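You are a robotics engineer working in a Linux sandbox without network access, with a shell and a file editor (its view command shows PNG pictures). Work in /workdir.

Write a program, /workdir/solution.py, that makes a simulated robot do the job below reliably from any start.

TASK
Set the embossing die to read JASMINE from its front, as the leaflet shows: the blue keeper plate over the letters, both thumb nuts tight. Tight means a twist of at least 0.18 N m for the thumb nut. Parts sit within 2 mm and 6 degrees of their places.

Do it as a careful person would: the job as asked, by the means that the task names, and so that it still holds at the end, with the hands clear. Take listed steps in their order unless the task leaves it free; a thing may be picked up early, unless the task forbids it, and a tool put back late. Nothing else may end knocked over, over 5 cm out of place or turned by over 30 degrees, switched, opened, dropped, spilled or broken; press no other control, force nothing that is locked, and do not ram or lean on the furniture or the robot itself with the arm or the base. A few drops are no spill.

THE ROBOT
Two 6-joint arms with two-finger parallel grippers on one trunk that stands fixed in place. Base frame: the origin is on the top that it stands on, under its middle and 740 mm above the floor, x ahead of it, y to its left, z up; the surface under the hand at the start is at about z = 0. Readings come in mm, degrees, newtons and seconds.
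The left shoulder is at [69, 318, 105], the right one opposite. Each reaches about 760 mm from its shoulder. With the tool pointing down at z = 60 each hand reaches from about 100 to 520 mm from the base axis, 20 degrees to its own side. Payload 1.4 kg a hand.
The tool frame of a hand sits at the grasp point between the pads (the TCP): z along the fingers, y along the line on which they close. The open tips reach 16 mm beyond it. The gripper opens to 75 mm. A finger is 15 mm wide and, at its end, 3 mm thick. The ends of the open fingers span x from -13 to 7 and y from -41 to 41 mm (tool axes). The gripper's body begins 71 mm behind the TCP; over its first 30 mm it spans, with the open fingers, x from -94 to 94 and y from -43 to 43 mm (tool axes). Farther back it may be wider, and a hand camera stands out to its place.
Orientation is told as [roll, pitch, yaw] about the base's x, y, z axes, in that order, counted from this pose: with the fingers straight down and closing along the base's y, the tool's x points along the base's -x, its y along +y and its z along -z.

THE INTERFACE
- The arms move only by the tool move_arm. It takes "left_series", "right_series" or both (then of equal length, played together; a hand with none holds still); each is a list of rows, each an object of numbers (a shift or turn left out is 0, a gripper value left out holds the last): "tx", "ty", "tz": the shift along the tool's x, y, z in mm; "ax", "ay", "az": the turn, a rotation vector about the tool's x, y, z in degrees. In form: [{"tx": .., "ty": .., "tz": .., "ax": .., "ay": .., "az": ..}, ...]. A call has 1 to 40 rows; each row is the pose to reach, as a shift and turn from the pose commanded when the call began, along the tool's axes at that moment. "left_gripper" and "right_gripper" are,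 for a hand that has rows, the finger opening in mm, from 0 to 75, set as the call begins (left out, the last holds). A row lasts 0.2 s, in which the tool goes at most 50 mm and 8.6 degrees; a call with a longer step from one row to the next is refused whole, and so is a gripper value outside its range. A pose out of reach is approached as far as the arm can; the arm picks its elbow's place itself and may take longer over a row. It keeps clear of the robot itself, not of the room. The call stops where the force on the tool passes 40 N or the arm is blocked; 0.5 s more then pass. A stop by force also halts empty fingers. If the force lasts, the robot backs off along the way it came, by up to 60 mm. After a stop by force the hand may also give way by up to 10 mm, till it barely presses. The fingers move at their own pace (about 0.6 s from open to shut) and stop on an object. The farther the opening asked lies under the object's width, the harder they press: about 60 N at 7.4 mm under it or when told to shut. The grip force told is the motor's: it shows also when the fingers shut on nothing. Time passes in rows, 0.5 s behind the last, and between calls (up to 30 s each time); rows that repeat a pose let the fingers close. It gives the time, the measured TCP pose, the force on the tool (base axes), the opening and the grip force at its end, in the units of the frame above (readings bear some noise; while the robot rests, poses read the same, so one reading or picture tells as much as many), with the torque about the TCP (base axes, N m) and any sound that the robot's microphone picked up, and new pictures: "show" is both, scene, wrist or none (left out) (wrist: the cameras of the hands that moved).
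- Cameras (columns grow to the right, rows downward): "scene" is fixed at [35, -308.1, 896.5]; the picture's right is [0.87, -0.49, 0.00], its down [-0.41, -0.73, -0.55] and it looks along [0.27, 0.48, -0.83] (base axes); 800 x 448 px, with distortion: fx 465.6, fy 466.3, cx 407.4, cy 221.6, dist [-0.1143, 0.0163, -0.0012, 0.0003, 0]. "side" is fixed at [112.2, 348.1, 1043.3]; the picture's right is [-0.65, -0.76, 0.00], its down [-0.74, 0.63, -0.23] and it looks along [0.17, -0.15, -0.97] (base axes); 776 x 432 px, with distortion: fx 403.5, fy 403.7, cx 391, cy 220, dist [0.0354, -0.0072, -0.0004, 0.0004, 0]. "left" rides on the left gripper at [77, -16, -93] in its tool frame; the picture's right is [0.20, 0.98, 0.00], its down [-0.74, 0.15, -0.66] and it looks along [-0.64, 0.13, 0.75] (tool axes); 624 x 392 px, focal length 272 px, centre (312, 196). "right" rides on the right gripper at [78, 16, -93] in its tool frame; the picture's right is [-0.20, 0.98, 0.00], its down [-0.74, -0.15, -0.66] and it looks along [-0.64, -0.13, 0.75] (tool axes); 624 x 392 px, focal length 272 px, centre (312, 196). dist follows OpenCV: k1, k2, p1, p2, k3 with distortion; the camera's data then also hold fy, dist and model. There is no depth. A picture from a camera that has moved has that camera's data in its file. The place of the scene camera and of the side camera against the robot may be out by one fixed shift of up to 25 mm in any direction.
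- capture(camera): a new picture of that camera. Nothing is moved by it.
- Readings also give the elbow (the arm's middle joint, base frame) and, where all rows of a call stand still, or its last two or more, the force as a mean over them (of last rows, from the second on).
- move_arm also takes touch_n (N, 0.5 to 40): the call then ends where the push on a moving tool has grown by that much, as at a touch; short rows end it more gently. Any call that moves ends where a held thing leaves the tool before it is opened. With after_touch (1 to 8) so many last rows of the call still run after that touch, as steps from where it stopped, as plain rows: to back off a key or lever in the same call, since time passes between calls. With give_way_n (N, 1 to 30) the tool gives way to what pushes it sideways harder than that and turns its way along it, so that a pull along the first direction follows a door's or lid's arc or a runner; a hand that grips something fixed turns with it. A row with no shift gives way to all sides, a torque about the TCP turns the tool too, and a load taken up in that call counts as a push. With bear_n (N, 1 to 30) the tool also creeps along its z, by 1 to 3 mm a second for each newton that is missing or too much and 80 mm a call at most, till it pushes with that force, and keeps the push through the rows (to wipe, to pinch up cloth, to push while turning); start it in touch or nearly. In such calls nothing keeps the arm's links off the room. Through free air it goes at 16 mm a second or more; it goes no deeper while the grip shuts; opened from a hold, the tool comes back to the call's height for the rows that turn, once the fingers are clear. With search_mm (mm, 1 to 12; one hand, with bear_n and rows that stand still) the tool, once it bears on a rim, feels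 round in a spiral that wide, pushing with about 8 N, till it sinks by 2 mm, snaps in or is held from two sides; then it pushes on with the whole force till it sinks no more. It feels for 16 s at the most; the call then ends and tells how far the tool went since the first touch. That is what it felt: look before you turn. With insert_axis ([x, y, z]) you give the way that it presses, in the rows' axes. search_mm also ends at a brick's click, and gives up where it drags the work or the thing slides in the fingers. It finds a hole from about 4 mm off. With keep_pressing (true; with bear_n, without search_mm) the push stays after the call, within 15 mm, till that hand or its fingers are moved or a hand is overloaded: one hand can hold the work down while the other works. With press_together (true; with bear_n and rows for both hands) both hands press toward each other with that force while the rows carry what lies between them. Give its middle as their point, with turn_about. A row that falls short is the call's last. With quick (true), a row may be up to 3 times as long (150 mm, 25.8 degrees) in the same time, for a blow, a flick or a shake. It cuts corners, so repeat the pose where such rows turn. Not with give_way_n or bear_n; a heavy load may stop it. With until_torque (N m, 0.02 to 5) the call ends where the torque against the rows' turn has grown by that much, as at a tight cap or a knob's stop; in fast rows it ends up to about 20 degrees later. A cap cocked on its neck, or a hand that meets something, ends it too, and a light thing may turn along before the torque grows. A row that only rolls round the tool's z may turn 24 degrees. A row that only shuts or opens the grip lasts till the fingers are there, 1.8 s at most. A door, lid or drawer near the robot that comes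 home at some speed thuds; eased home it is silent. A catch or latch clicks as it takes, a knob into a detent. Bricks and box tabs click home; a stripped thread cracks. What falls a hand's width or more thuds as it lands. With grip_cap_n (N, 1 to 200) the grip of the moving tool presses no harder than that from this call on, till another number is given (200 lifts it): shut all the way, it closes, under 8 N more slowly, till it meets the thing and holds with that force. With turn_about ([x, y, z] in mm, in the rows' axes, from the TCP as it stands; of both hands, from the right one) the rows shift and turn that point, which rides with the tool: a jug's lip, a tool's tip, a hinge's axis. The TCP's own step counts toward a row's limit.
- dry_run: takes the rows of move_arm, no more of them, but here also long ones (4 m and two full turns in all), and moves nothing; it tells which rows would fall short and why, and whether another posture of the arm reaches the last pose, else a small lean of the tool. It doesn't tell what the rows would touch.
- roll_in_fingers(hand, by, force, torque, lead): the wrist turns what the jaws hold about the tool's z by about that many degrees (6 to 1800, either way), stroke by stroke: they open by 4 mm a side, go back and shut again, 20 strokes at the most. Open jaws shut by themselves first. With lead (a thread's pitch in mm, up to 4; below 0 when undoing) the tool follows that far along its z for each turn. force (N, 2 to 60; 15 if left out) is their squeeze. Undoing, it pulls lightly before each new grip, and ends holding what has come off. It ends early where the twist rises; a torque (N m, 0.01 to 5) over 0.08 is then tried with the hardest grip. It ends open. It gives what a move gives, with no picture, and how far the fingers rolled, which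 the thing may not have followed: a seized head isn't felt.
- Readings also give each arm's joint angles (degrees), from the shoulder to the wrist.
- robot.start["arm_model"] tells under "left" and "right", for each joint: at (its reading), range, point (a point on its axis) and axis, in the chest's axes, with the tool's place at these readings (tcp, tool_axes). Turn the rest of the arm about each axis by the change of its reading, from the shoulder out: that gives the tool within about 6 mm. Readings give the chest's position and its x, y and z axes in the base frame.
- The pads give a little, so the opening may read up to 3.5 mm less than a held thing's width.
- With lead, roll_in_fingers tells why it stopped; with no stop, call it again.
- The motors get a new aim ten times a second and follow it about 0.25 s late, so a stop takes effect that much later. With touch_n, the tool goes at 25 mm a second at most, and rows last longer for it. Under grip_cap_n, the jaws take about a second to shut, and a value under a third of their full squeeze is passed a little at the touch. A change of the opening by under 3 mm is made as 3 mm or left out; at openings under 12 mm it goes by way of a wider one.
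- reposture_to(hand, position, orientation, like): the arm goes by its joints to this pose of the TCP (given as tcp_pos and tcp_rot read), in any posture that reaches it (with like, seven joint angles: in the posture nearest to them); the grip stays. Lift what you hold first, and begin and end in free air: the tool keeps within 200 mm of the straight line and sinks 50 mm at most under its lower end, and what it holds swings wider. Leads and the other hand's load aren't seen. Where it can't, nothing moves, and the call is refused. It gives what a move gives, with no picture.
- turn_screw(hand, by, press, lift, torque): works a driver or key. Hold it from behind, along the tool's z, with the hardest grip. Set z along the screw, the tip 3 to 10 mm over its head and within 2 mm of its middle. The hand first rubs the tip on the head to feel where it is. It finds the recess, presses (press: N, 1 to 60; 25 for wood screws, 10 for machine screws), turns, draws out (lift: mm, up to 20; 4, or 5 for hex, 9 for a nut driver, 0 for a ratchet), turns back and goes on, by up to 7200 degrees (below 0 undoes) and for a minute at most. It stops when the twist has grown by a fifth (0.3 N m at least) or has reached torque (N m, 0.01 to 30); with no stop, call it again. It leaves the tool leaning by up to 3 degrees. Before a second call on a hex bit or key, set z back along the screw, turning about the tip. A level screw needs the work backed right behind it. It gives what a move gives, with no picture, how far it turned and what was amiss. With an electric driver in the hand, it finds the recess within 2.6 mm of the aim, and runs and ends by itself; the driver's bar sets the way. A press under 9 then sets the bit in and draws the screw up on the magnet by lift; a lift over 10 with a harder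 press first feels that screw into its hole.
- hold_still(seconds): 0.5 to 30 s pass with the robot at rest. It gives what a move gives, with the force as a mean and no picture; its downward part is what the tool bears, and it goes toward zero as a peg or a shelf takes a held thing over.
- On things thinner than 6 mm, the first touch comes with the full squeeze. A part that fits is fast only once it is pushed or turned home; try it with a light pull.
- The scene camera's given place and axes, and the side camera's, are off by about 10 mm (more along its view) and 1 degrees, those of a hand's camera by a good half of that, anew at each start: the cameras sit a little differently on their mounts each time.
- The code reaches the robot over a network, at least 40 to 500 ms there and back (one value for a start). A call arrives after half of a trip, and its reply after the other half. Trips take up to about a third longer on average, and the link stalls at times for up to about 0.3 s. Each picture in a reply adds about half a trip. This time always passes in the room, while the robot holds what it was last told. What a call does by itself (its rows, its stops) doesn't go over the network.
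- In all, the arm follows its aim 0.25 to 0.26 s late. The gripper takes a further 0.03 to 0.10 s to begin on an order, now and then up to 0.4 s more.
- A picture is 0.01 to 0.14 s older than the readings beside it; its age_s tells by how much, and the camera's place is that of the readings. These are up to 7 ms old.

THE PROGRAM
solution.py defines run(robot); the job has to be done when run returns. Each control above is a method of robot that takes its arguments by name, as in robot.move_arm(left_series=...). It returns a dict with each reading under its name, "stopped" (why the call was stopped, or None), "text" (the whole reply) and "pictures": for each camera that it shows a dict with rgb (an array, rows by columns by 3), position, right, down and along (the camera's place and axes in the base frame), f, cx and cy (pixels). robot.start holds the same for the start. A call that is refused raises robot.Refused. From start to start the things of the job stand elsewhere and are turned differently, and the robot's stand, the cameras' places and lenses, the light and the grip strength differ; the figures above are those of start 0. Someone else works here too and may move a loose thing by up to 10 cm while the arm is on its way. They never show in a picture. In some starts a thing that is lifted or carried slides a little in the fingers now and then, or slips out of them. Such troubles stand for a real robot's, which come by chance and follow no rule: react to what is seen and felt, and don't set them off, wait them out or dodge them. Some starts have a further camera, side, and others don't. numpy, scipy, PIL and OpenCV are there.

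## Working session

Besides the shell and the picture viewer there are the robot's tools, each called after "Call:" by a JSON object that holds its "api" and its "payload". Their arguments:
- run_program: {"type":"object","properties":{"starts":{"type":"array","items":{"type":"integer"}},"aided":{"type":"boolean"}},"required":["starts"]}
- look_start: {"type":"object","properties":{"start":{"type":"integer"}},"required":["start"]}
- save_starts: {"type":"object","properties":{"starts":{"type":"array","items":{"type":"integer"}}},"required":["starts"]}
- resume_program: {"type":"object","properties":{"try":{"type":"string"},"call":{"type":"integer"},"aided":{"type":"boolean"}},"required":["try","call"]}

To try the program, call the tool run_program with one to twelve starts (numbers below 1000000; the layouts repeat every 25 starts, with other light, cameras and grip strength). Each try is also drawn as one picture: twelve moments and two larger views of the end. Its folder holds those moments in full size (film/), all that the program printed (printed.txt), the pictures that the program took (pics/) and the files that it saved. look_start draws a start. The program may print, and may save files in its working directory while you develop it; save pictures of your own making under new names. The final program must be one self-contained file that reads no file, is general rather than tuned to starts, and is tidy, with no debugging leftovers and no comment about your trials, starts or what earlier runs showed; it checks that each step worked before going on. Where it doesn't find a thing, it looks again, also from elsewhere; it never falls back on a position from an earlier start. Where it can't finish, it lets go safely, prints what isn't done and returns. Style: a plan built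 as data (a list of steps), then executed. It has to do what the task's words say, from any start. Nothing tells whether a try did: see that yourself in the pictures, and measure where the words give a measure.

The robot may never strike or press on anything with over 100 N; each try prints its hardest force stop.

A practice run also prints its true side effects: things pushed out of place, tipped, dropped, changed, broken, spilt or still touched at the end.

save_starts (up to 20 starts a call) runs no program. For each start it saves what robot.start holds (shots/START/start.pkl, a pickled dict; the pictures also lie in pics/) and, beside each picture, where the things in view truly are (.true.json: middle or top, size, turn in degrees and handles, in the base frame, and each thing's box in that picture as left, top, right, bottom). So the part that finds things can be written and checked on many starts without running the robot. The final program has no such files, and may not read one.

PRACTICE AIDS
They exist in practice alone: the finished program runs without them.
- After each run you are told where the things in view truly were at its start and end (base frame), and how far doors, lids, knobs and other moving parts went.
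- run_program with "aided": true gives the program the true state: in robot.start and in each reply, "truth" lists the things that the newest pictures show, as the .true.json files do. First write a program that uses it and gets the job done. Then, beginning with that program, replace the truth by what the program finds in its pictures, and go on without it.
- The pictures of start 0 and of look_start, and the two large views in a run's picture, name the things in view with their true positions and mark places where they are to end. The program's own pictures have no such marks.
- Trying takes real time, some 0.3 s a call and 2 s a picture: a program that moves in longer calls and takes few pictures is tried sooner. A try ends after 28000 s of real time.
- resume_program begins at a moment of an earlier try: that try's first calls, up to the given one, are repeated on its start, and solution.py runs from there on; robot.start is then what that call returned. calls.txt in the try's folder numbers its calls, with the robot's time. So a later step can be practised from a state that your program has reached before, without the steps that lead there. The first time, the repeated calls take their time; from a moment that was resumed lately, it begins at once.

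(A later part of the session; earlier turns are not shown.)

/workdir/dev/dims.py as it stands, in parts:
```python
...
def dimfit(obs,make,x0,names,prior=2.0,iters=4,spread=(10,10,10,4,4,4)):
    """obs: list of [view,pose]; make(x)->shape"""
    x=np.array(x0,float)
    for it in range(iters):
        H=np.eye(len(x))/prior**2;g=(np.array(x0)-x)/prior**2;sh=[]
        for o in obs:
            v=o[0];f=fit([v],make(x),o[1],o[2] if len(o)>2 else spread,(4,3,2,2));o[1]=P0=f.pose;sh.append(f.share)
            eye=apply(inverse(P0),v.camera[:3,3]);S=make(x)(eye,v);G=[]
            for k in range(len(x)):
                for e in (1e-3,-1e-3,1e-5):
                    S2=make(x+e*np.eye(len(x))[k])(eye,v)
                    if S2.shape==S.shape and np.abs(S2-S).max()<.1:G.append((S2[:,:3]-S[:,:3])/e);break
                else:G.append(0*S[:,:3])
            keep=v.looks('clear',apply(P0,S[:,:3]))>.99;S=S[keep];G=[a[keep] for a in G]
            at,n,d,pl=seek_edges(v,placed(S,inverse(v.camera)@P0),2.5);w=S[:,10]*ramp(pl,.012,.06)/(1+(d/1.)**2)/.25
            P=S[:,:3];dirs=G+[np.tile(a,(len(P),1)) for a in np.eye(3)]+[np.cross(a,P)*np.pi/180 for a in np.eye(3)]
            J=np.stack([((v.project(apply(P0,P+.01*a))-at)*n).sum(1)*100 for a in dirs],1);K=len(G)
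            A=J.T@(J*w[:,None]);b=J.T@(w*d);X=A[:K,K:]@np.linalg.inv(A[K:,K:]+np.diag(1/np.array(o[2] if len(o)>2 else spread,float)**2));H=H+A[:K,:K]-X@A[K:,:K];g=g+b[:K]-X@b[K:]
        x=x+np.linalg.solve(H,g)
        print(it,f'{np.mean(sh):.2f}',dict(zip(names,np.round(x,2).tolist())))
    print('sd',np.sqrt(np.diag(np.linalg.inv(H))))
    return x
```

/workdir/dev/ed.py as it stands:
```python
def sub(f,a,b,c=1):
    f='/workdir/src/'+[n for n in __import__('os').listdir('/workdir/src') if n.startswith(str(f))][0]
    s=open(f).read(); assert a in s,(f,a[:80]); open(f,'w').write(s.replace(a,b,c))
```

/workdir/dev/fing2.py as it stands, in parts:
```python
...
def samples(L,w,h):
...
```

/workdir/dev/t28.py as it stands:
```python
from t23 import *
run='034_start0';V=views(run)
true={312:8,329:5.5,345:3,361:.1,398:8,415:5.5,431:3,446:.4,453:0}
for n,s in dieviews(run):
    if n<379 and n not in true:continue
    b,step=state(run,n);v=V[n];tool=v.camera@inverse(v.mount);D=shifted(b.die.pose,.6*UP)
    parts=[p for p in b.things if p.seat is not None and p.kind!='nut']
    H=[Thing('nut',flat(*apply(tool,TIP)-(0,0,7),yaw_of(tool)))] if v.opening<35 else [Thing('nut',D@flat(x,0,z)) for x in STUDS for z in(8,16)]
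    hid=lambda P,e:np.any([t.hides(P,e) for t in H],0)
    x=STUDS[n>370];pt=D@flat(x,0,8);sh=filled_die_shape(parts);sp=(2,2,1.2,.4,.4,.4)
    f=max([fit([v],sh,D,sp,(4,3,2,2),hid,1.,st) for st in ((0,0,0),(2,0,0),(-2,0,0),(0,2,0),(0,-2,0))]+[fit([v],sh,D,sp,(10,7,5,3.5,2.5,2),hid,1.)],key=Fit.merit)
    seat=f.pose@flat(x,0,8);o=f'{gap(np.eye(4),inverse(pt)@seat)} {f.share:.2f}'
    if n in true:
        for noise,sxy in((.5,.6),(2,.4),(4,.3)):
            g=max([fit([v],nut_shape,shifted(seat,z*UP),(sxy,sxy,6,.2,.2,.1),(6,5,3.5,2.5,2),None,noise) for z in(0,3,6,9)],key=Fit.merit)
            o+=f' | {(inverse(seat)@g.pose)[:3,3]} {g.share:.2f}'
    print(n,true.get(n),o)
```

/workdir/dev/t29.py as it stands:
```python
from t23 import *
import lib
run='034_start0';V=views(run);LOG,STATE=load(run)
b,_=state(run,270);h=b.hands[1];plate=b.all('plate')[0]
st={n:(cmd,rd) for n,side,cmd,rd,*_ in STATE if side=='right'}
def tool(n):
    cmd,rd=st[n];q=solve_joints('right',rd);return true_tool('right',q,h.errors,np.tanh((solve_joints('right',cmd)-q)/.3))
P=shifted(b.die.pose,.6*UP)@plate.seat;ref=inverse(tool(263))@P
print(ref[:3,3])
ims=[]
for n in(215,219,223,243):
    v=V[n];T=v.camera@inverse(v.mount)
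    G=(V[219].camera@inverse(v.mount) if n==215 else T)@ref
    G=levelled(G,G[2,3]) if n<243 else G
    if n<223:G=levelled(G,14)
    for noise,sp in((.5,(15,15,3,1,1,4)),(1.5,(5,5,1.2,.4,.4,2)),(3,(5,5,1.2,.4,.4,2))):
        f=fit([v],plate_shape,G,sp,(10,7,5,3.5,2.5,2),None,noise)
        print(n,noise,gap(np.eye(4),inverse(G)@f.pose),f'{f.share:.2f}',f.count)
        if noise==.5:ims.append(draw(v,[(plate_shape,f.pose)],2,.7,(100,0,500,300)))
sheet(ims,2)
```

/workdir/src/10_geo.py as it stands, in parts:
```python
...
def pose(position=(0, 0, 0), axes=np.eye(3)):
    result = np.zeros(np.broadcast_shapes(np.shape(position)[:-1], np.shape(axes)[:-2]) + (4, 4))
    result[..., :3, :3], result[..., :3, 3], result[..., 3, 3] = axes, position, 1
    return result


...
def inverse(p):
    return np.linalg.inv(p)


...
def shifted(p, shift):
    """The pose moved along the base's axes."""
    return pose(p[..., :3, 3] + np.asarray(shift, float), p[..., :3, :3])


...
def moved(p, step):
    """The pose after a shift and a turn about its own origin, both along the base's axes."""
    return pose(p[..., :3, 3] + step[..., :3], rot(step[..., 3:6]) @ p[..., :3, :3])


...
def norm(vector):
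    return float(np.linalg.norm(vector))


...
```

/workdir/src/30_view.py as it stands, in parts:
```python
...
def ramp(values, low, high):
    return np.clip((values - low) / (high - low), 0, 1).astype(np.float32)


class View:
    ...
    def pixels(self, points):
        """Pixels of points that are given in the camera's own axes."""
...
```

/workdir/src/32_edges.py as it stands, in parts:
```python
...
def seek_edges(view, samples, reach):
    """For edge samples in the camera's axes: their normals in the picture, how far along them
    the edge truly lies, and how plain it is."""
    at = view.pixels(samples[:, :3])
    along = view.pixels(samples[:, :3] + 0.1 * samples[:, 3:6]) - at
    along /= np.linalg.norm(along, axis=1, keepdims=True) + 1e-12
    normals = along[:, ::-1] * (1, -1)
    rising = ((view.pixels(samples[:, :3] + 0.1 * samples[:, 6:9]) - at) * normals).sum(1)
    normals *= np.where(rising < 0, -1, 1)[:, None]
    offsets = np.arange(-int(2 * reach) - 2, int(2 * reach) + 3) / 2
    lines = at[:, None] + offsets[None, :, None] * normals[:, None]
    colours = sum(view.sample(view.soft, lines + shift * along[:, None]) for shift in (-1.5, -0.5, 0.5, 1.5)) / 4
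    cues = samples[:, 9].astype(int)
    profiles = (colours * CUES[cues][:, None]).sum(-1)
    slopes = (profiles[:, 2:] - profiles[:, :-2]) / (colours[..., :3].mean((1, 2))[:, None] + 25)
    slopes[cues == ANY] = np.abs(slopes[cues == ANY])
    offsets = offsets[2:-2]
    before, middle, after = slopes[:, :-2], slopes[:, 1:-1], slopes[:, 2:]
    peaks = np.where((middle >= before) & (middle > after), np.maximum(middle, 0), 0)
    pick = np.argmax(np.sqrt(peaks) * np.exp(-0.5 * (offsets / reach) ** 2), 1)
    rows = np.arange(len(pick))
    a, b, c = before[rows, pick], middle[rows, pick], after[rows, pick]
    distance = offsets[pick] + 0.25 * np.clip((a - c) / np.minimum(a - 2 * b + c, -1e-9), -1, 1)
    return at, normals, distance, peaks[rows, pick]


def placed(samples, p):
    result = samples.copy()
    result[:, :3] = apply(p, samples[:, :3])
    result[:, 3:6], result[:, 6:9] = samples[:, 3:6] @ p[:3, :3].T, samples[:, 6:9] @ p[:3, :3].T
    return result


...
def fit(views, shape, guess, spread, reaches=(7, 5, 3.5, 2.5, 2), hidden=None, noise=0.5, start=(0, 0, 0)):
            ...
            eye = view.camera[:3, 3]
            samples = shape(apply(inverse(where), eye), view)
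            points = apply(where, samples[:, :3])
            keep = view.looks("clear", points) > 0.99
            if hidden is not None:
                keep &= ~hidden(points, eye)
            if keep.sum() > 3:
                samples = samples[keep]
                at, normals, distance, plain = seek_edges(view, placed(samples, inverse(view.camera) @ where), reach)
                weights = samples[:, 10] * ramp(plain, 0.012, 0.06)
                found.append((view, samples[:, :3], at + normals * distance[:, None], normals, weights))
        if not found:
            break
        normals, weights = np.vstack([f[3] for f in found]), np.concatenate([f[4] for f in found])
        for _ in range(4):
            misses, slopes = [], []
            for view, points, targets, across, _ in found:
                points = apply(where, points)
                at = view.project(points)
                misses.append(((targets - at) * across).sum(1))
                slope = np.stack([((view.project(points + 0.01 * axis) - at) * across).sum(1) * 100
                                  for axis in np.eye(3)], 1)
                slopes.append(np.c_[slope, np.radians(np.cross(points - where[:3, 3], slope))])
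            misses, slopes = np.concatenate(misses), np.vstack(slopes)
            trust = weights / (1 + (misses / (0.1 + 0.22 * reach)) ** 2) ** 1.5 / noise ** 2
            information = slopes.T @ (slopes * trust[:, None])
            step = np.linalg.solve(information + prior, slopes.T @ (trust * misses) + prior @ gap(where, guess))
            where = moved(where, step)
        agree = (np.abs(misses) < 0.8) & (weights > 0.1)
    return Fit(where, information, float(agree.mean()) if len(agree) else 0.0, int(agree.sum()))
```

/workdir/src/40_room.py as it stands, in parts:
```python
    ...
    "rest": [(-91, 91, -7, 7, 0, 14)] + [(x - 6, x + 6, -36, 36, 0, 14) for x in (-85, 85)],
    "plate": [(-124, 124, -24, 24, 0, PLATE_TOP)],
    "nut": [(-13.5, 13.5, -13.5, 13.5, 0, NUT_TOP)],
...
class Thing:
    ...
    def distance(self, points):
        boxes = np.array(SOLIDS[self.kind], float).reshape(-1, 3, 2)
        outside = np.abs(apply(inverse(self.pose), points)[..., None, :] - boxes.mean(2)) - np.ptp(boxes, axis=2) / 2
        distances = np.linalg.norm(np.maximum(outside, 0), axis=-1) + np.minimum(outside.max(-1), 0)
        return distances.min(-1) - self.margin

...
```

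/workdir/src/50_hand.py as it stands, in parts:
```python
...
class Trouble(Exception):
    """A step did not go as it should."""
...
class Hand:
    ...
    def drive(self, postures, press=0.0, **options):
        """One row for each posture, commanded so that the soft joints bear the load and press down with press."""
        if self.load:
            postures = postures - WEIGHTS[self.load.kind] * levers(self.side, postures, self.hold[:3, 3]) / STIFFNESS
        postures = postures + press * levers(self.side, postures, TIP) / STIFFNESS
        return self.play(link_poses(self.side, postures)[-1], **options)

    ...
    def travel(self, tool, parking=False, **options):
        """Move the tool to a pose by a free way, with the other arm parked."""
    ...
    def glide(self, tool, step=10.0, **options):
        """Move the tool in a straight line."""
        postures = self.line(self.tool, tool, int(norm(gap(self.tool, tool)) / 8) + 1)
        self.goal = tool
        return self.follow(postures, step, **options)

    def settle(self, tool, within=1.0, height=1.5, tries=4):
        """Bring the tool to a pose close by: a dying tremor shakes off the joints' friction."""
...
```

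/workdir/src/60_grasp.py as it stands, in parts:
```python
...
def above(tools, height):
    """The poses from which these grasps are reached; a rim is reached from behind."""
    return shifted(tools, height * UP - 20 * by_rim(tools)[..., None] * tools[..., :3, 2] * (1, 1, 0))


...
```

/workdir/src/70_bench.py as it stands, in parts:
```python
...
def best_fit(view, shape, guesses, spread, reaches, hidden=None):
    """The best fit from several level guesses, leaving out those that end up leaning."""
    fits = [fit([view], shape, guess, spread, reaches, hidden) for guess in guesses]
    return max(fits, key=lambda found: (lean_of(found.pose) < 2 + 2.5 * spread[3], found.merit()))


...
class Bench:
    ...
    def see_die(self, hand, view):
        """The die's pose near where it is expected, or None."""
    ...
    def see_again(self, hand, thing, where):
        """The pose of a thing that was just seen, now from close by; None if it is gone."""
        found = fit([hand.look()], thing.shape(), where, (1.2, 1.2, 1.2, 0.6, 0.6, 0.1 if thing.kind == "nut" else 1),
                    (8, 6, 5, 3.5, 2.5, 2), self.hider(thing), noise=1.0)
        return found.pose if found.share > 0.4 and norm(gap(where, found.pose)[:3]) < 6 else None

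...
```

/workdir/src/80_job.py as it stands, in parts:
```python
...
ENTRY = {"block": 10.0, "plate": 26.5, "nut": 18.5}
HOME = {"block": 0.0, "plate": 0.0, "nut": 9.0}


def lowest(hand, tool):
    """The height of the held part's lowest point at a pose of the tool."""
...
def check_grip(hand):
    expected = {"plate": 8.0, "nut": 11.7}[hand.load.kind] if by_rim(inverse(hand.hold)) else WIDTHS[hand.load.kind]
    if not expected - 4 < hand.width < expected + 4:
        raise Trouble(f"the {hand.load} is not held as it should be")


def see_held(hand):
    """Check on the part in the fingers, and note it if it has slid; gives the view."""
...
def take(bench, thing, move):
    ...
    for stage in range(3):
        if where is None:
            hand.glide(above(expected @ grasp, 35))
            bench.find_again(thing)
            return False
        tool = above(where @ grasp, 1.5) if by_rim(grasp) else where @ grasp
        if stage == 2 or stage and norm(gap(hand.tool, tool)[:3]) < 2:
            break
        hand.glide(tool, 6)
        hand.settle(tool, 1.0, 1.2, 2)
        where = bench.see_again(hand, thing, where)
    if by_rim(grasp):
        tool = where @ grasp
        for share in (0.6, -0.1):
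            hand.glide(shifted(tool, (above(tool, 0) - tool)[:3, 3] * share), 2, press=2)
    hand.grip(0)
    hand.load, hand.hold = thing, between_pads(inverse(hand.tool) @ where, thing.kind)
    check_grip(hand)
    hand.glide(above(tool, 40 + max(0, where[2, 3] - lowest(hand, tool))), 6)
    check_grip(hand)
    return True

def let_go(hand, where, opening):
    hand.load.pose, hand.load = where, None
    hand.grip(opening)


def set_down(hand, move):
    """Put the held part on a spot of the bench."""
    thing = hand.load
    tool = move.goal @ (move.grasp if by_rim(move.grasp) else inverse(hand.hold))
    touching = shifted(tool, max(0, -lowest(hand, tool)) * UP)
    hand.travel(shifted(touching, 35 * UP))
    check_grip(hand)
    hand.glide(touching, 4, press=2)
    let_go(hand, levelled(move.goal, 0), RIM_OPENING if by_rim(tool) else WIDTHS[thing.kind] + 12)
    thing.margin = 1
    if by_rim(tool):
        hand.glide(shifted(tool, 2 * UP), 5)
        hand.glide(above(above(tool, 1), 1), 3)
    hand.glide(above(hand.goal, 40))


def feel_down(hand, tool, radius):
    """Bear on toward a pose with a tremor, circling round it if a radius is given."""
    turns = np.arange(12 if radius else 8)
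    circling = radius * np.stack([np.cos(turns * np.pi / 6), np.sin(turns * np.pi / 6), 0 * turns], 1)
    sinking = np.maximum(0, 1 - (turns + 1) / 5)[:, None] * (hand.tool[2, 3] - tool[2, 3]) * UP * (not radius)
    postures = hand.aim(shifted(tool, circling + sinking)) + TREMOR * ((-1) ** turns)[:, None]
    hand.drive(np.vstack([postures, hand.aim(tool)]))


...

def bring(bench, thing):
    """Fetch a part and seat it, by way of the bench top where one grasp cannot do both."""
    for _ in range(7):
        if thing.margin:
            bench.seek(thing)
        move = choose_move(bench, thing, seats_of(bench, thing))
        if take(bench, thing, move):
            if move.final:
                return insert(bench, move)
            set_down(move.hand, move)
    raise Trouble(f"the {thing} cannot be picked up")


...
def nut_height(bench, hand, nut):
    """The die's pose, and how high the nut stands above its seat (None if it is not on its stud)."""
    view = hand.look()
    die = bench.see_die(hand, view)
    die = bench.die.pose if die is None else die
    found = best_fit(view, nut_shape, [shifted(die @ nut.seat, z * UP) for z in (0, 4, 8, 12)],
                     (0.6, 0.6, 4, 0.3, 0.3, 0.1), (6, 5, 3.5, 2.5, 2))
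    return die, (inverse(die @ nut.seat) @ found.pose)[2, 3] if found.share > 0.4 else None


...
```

View /workdir/dev/m.png

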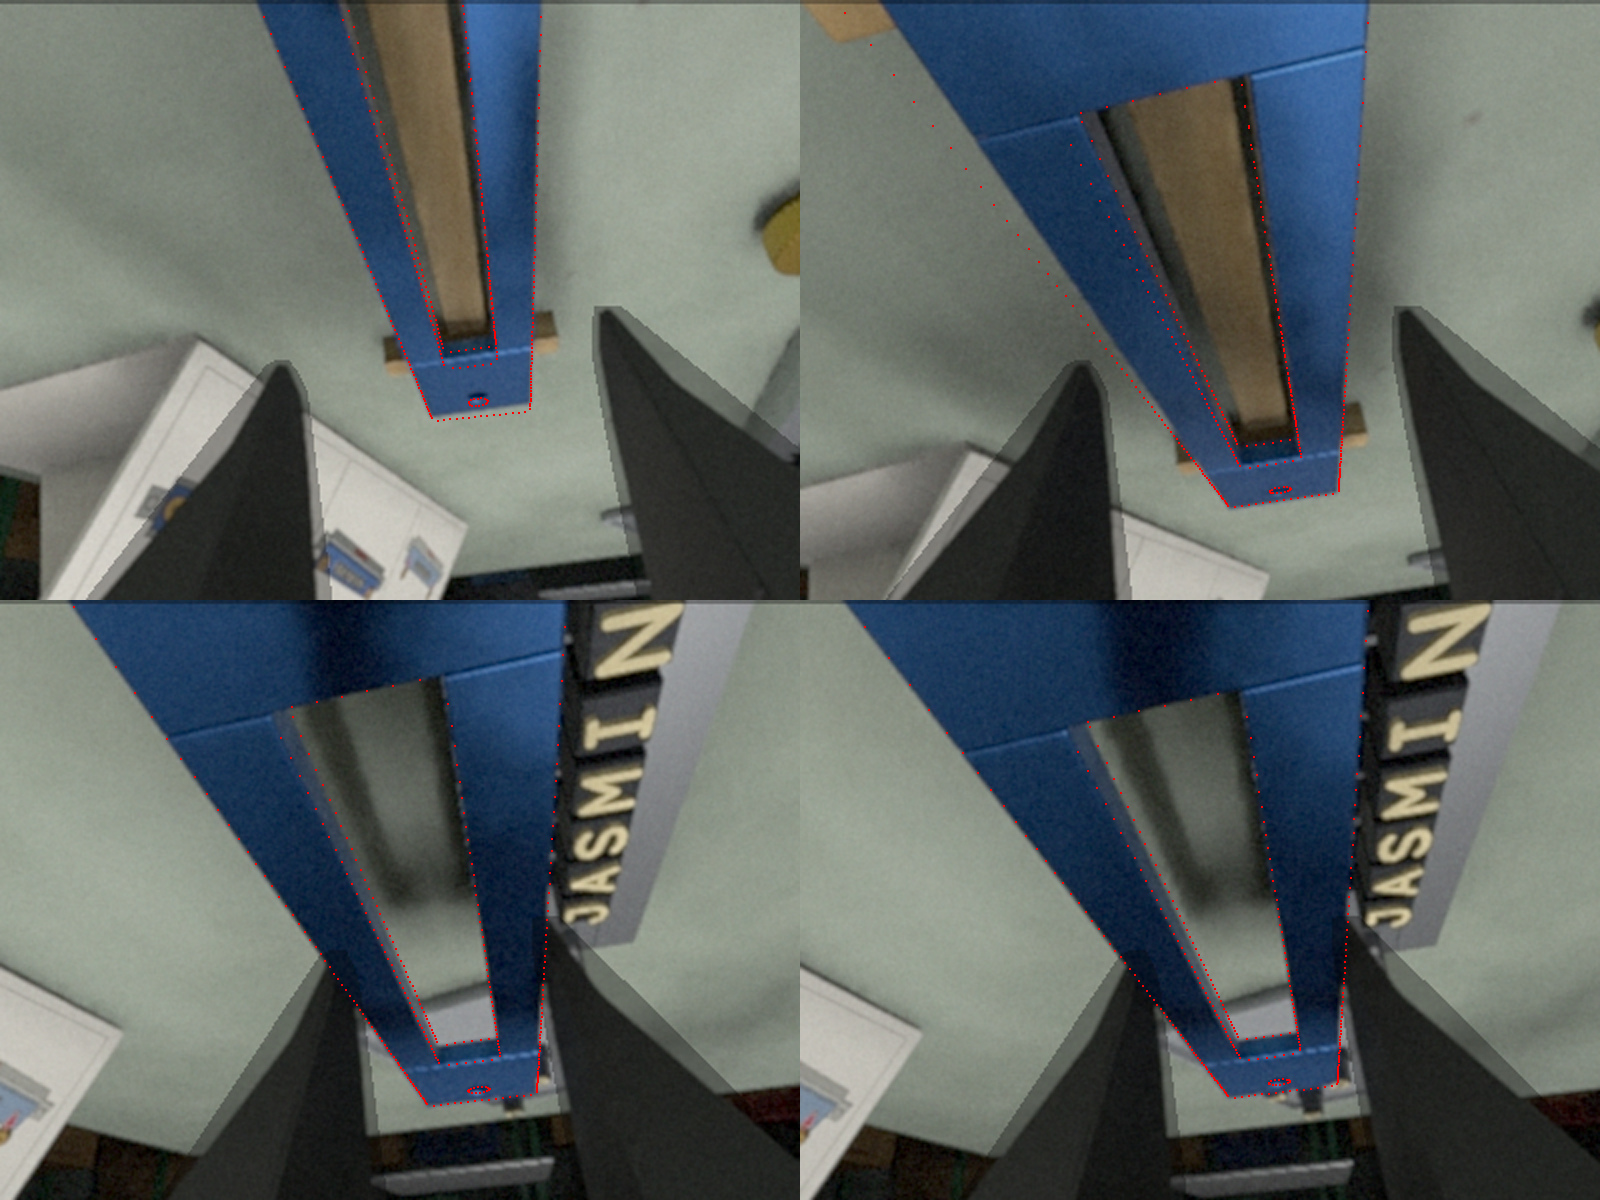

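```bash
cd /workdir/dev; python3 - <<'E'
from ed import sub
sub(32,'''    """For edge samples in the camera's axes: their normals in the picture, how far along them
    the edge truly lies, and how plain it is."""
    at = view.pixels(samples[:, :3])
    along = view.pixels(samples[:, :3] + 0.1 * samples[:, 3:6]) - at
    along /= np.linalg.norm(along, axis=1, keepdims=True) + 1e-12
''','''    """For edge samples in the camera's axes: the pixels where the edge truly lies, its normals there,
    how plain it is, and how many pixels long a millimetre of it is."""
    at = view.pixels(samples[:, :3])
    along = 10 * (view.pixels(samples[:, :3] + 0.1 * samples[:, 3:6]) - at)
    lengths = np.linalg.norm(along, axis=1) + 1e-12
    along /= lengths[:, None]
''')
sub(32,"    return at, normals, distance, peaks[rows, pick]","    return at + normals * distance[:, None], normals, peaks[rows, pick], lengths")
sub(32,'''                at, normals, distance, plain = seek_edges(view, placed(samples, inverse(view.camera) @ where), reach)
                weights = samples[:, 10] * ramp(plain, 0.012, 0.06)
                found.append((view, samples[:, :3], at + normals * distance[:, None], normals, weights))
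        if not found:
            break
        normals, weights = np.vstack([f[3] for f in found]), np.concatenate([f[4] for f in found])
''','''                targets, normals, plain, lengths = seek_edges(view, placed(samples, inverse(view.camera) @ where), reach)
                found.append((view, samples[:, :3], targets, normals, samples[:, 10] * ramp(plain, 0.012, 0.06), lengths))
        if not found:
            break
        weights, lengths = (np.concatenate([f[k] for f in found]) for k in (4, 5))
''')
sub(32,"for view, points, targets, across, _ in found:","for view, points, targets, across, _, _ in found:")
sub(32,"trust = weights / (1 +","trust = weights * np.minimum(lengths / 1.5, 1.5) / (1 +")
sub(40,'''    "plate": [(-124, 124, -24, 24, 0, PLATE_TOP)],''','''    "plate": PLATE_BOXES,''')
sub(60,"height * UP - 20 * by_rim","height * UP - 32 * by_rim")
sub(80,'''        hand.glide(tool, 6)
        hand.settle(tool, 1.0, 1.2, 2)
        where = bench.see_again(hand, thing, where)
''','''        if not stage and norm(gap(hand.tool, tool)[:2]) > 4:
            hand.glide(shifted(tool, (hand.tool[2, 3] - tool[2, 3]) * UP), 6)
        hand.glide(tool, 6)
        hand.settle(tool, 1.0, 1.2, 2)
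        if hand.tool[2, 3] > tool[2, 3] + 8:
            raise Trouble(f"the fingers do not get down beside the {thing}")
        where = bench.see_again(hand, thing, where)
''')
sub(80,"for share in (0.6, -0.1):","for share in (0.4, -0.06):")
sub(80,"hand.glide(above(above(tool, 1), 1), 3)","hand.glide(above(tool, 2), 3)")
sub(80,"    hand.glide(above(hand.goal, 40))\n","    hand.glide(above(hand.goal, 40))\n")
s=open('/workdir/src/80_job.py').read()
a,b=s.index('def feel_down'),s.index('def bring(')
s=s[:a]+'''def sink(hand, tool):
    """Go down toward a pose with a tremor."""
    turns = np.arange(8)[:, None]
    way = shifted(tool, np.maximum(0, 1 - (turns + 1) / 5) * (hand.tool[2, 3] - tool[2, 3]) * UP)
    hand.drive(np.vstack([hand.aim(way) + TREMOR * (-1) ** turns, hand.aim(tool)]))


def rub(hand, tool, radius, sway):
    """Bear down lightly at a pose with a tremor, circling round it and swaying about the vertical."""
    turns = np.arange(16)[:, None]
    angles = turns * np.pi / 8
    steps = np.c_[radius * np.cos(angles), radius * np.sin(angles), np.zeros((16, 3)), sway * np.sin(2 * angles)]
    hand.drive(np.vstack([hand.aim(moved(tool, steps)) + TREMOR * (-1) ** turns, hand.aim(tool)]), press=RUB)


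def work_in(hand, tool, kind):
    """Work the held part down toward a pose of the tool; gives whether it got home."""
    radii, stuck, height = [1.5, 3], False, hand.tool[2, 3] - tool[2, 3]
    while height > HOME[kind] + 1.5 and (radii or not stuck):
        if stuck:
            rub(hand, shifted(tool, height * UP), radii.pop(0), 1.0 * (kind == "plate"))
        else:
            sink(hand, shifted(tool, max(min(height, ENTRY[kind]) - 5, HOME[kind] - 2.5) * UP))
        before, height = height, hand.tool[2, 3] - tool[2, 3]
        stuck = height > min(before, ENTRY[kind]) - 2.5
        if not stuck:
            tool, radii = pose(np.r_[hand.tool[:2, 3], tool[2, 3]], tool[:3, :3]), [1, 2, 3, 2, 3]
    return height < HOME[kind] + 3


def insert(bench, move):
    """Bring the held part onto its seat on the die, and let go of it there."""
    hand, seat = move.hand, move.goal
    thing, die = hand.load, bench.die.pose
    entry = ENTRY[thing.kind]

    def target(height, aside=(0, 0)):
        return shifted(die @ seat @ inverse(hand.hold), (*aside, height))

    def look():
        seen = bench.see_die(hand, see_held(hand))
        return bench.die.pose if seen is None else seen

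    hand.travel(target(entry + 22))
    die = look()
    for aside in TRIES:
        hand.glide(target(entry + 5, aside), 5)
        for _ in range(3):
            hand.settle(target(entry + 5, aside), 0.5, 2, 3)
            die = look()
            if norm(gap(hand.tool, target(0, aside))[:2]) < 0.8:
                break
        if work_in(hand, target(0, aside), thing.kind):
            check_grip(hand)
            thing.seat = seat
            let_go(hand, bench.die.pose @ seat, WIDTHS[thing.kind] + 9)
            hand.glide(shifted(hand.tool, 45 * UP), 8)
            return
        hand.glide(target(entry + 12), 5)
    raise Trouble(f"the {thing} does not go onto its seat")


'''+s[b:]
s=s.replace('''HOME = {"block": 0.0, "plate": 0.0, "nut": 9.0}
''','''HOME = {"block": 0.0, "plate": 0.0, "nut": 9.0}
RUB = 1.5
TRIES = [(0, 0), (0, 0), (2, 0), (-2, 0), (0, 2), (0, -2), (3, 3), (-3, -3), (3, -3), (-3, 3)]
''')
s=s.replace('''    found = best_fit(view, nut_shape, [shifted(die @ nut.seat, z * UP) for z in (0, 4, 8, 12)],
                     (0.6, 0.6, 4, 0.3, 0.3, 0.1), (6, 5, 3.5, 2.5, 2))''','''    found = max((fit([view], nut_shape, shifted(die @ nut.seat, z * UP), (0.4, 0.4, 6, 0.2, 0.2, 0.1),
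                     (6, 5, 3.5, 2.5, 2), noise=2.0) for z in (0, 3, 6, 9, 12)), key=Fit.merit)''')
open('/workdir/src/80_job.py','w').write(s)
E
sed -i 's/at,n,d,pl=seek_edges(v,placed(S,inverse(v.camera)@P0),2.5);/tg,n,pl,_=seek_edges(v,placed(S,inverse(v.camera)@P0),2.5);at=v.project(apply(P0,S[:,:3]));d=((tg-at)*n).sum(1);/' dims.py
python3 t29.py; python3 t28.py | cut -c1-130
```

```text
[ 6.28 -0.62 13.51]
215 0.5 [12.93  1.62 -2.49  2.02  0.37 -0.31] 0.64 227
215 1.5 [-1.61  1.62 -2.26  0.07  0.12 -0.27] 0.71 229
215 3 [-2.29  1.87 -0.92  0.01  0.07 -0.38] 0.49 157
219 0.5 [-1.3   0.52  0.24 -0.04  1.48  0.1 ] 0.45 164
219 1.5 [-0.81  0.64 -0.06 -0.03  1.17  0.1 ] 0.42 151
219 3 [-0.64  0.17  1.23 -0.03  0.09 -0.32] 0.43 155
223 0.5 [ 0.77  0.83 -1.77  1.1  -0.61 -0.11] 0.74 213
223 1.5 [ 0.81  0.76 -1.95  0.05 -0.51 -0.19] 0.76 253
223 3 [ 0.07  0.82 -1.33  0.02 -0.19 -0.12] 0.71 234
243 0.5 [ 0.56  0.86 -1.56  1.48 -0.18  0.22] 0.67 194
243 1.5 [ 0.66  0.78 -1.79  0.07 -0.15  0.12] 0.71 237
243 3 [ 0.33  0.72 -1.39  0.02 -0.15  0.1 ] 0.65 216
312 8 [-0.7  -1.19 -0.44 -0.26 -0.1   0.11] 0.75 | [0.52 0.96 5.47] 0.96 | [0.23 0.02 7.05] 0.77 | [ 0.05 -0.03  6.98] 0.63
329 5.5 [-0.59 -0.93 -1.08 -0.48 -0.24  0.15] 0.74 | [ 0.48 -0.34  3.96] 0.83 | [ 0.04 -0.08  4.58] 0.83 | [ 0.03 -0.05  4.58] 0.8
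345 3 [-0.61 -0.44 -1.3  -0.35 -0.35  0.36] 0.69 | [ 0.27 -0.04  1.76] 0.79 | [0.03 0.03 2.2 ] 0.78 | [ 0.01 -0.    2.35] 0.79
361 0.1 [-0.68 -0.52 -1.2  -0.52 -0.24  0.24] 0.79 | [ 0.35 -0.25 -0.79] 0.83 | [ 0.01 -0.04 -0.34] 0.83 | [-0.01 -0.   -0.26] 0.8
379 None [ 0.03 -0.1   0.12 -0.03  0.05 -0.23] 0.65
384 None [ 1.6  -0.71 -0.01 -0.11  0.11 -0.26] 0.72
387 None [ 1.98 -0.55  0.07 -0.13  0.09 -0.26] 0.70
390 None [ 1.66 -0.15 -0.03 -0.11  0.14 -0.19] 0.71
398 8 [ 0.71 -0.28  0.78 -0.18 -0.28 -0.31] 0.83 | [0.38 0.88 5.13] 0.91 | [-0.04  0.17  6.15] 0.89 | [0.02 0.01 6.06] 0.76
415 5.5 [-0.06  1.64 -0.94 -0.54 -0.08 -0.32] 0.78 | [0.06 0.42 5.74] 0.63 | [0.08 0.03 5.33] 0.60 | [ 0.02 -0.03  5.39] 0.54
431 3 [ 0.28  1.26 -0.03 -0.52 -0.1  -0.38] 0.78 | [0.02 0.43 3.46] 0.59 | [0.09 0.02 2.96] 0.60 | [ 0.02 -0.02  2.99] 0.58
446 0.4 [ 0.07  0.84  0.04 -0.41 -0.12 -0.36] 0.79 | [ 0.36 -0.18  0.01] 0.53 | [0.08 0.04 0.44] 0.53 | [0.02 0.01 0.51] 0.53
453 0 [ 0.63 -0.15  0.82 -0.11 -0.45 -0.14] 0.85 | [ 0.29  0.85 -1.97] 0.76 | [ 0.    0.05 -1.1 ] 0.76 | [-0.01  0.01 -1.03] 0.76
```

```bash
cd /workdir && wc -l src/* dev/*.py
```

```text
    90 src/10_geo.py
    44 src/20_arm.py
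   119 src/30_view.py
   132 src/32_edges.py
   145 src/34_shapes.py
    33 src/35_patterns.py
    53 src/36_fingers.py
   108 src/40_room.py
   311 src/50_hand.py
   102 src/60_grasp.py
   331 src/70_bench.py
   359 src/80_job.py
   117 src/90_plan.py
     9 dev/crop.py
    22 dev/d0.py
    15 dev/d1.py
    42 dev/dbg.py
    23 dev/dims.py
     3 dev/ed.py
    18 dev/fing.py
    77 dev/fing2.py
    52 dev/h.py
    72 dev/harness.py
    25 dev/k0.py
    60 dev/kin.py
    32 dev/lay.py
    37 dev/lib.py
     6 dev/mont.py
     8 dev/ov.py
    15 dev/t1.py
    17 dev/t10.py
    16 dev/t11.py
    15 dev/t12.py
    16 dev/t13.py
    22 dev/t14.py
    12 dev/t15.py
    16 dev/t16.py
    14 dev/t17.py
    42 dev/t18.py
    12 dev/t19.py
     9 dev/t2.py
    10 dev/t20.py
     9 dev/t21.py
    20 dev/t22.py
    28 dev/t23.py
    17 dev/t24.py
     8 dev/t25.py
    20 dev/t26.py
    22 dev/t27.py
    17 dev/t28.py
    20 dev/t29.py
    28 dev/t3.py
     8 dev/t4.py
    32 dev/t5.py
     6 dev/t5b.py
    29 dev/t6.py
    11 dev/t7.py
    58 dev/t8.py
    49 dev/t9.py
    36 dev/v0.py
    43 dev/x1.py
    20 dev/x10.py
    23 dev/x11.py
    17 dev/x12.py
    78 dev/x2.py
    39 dev/x3.py
    47 dev/x4.py
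    27 dev/x5.py
    18 dev/x6.py
    19 dev/x7.py
    12 dev/x8.py
    34 dev/x9.py
  3456 total
```

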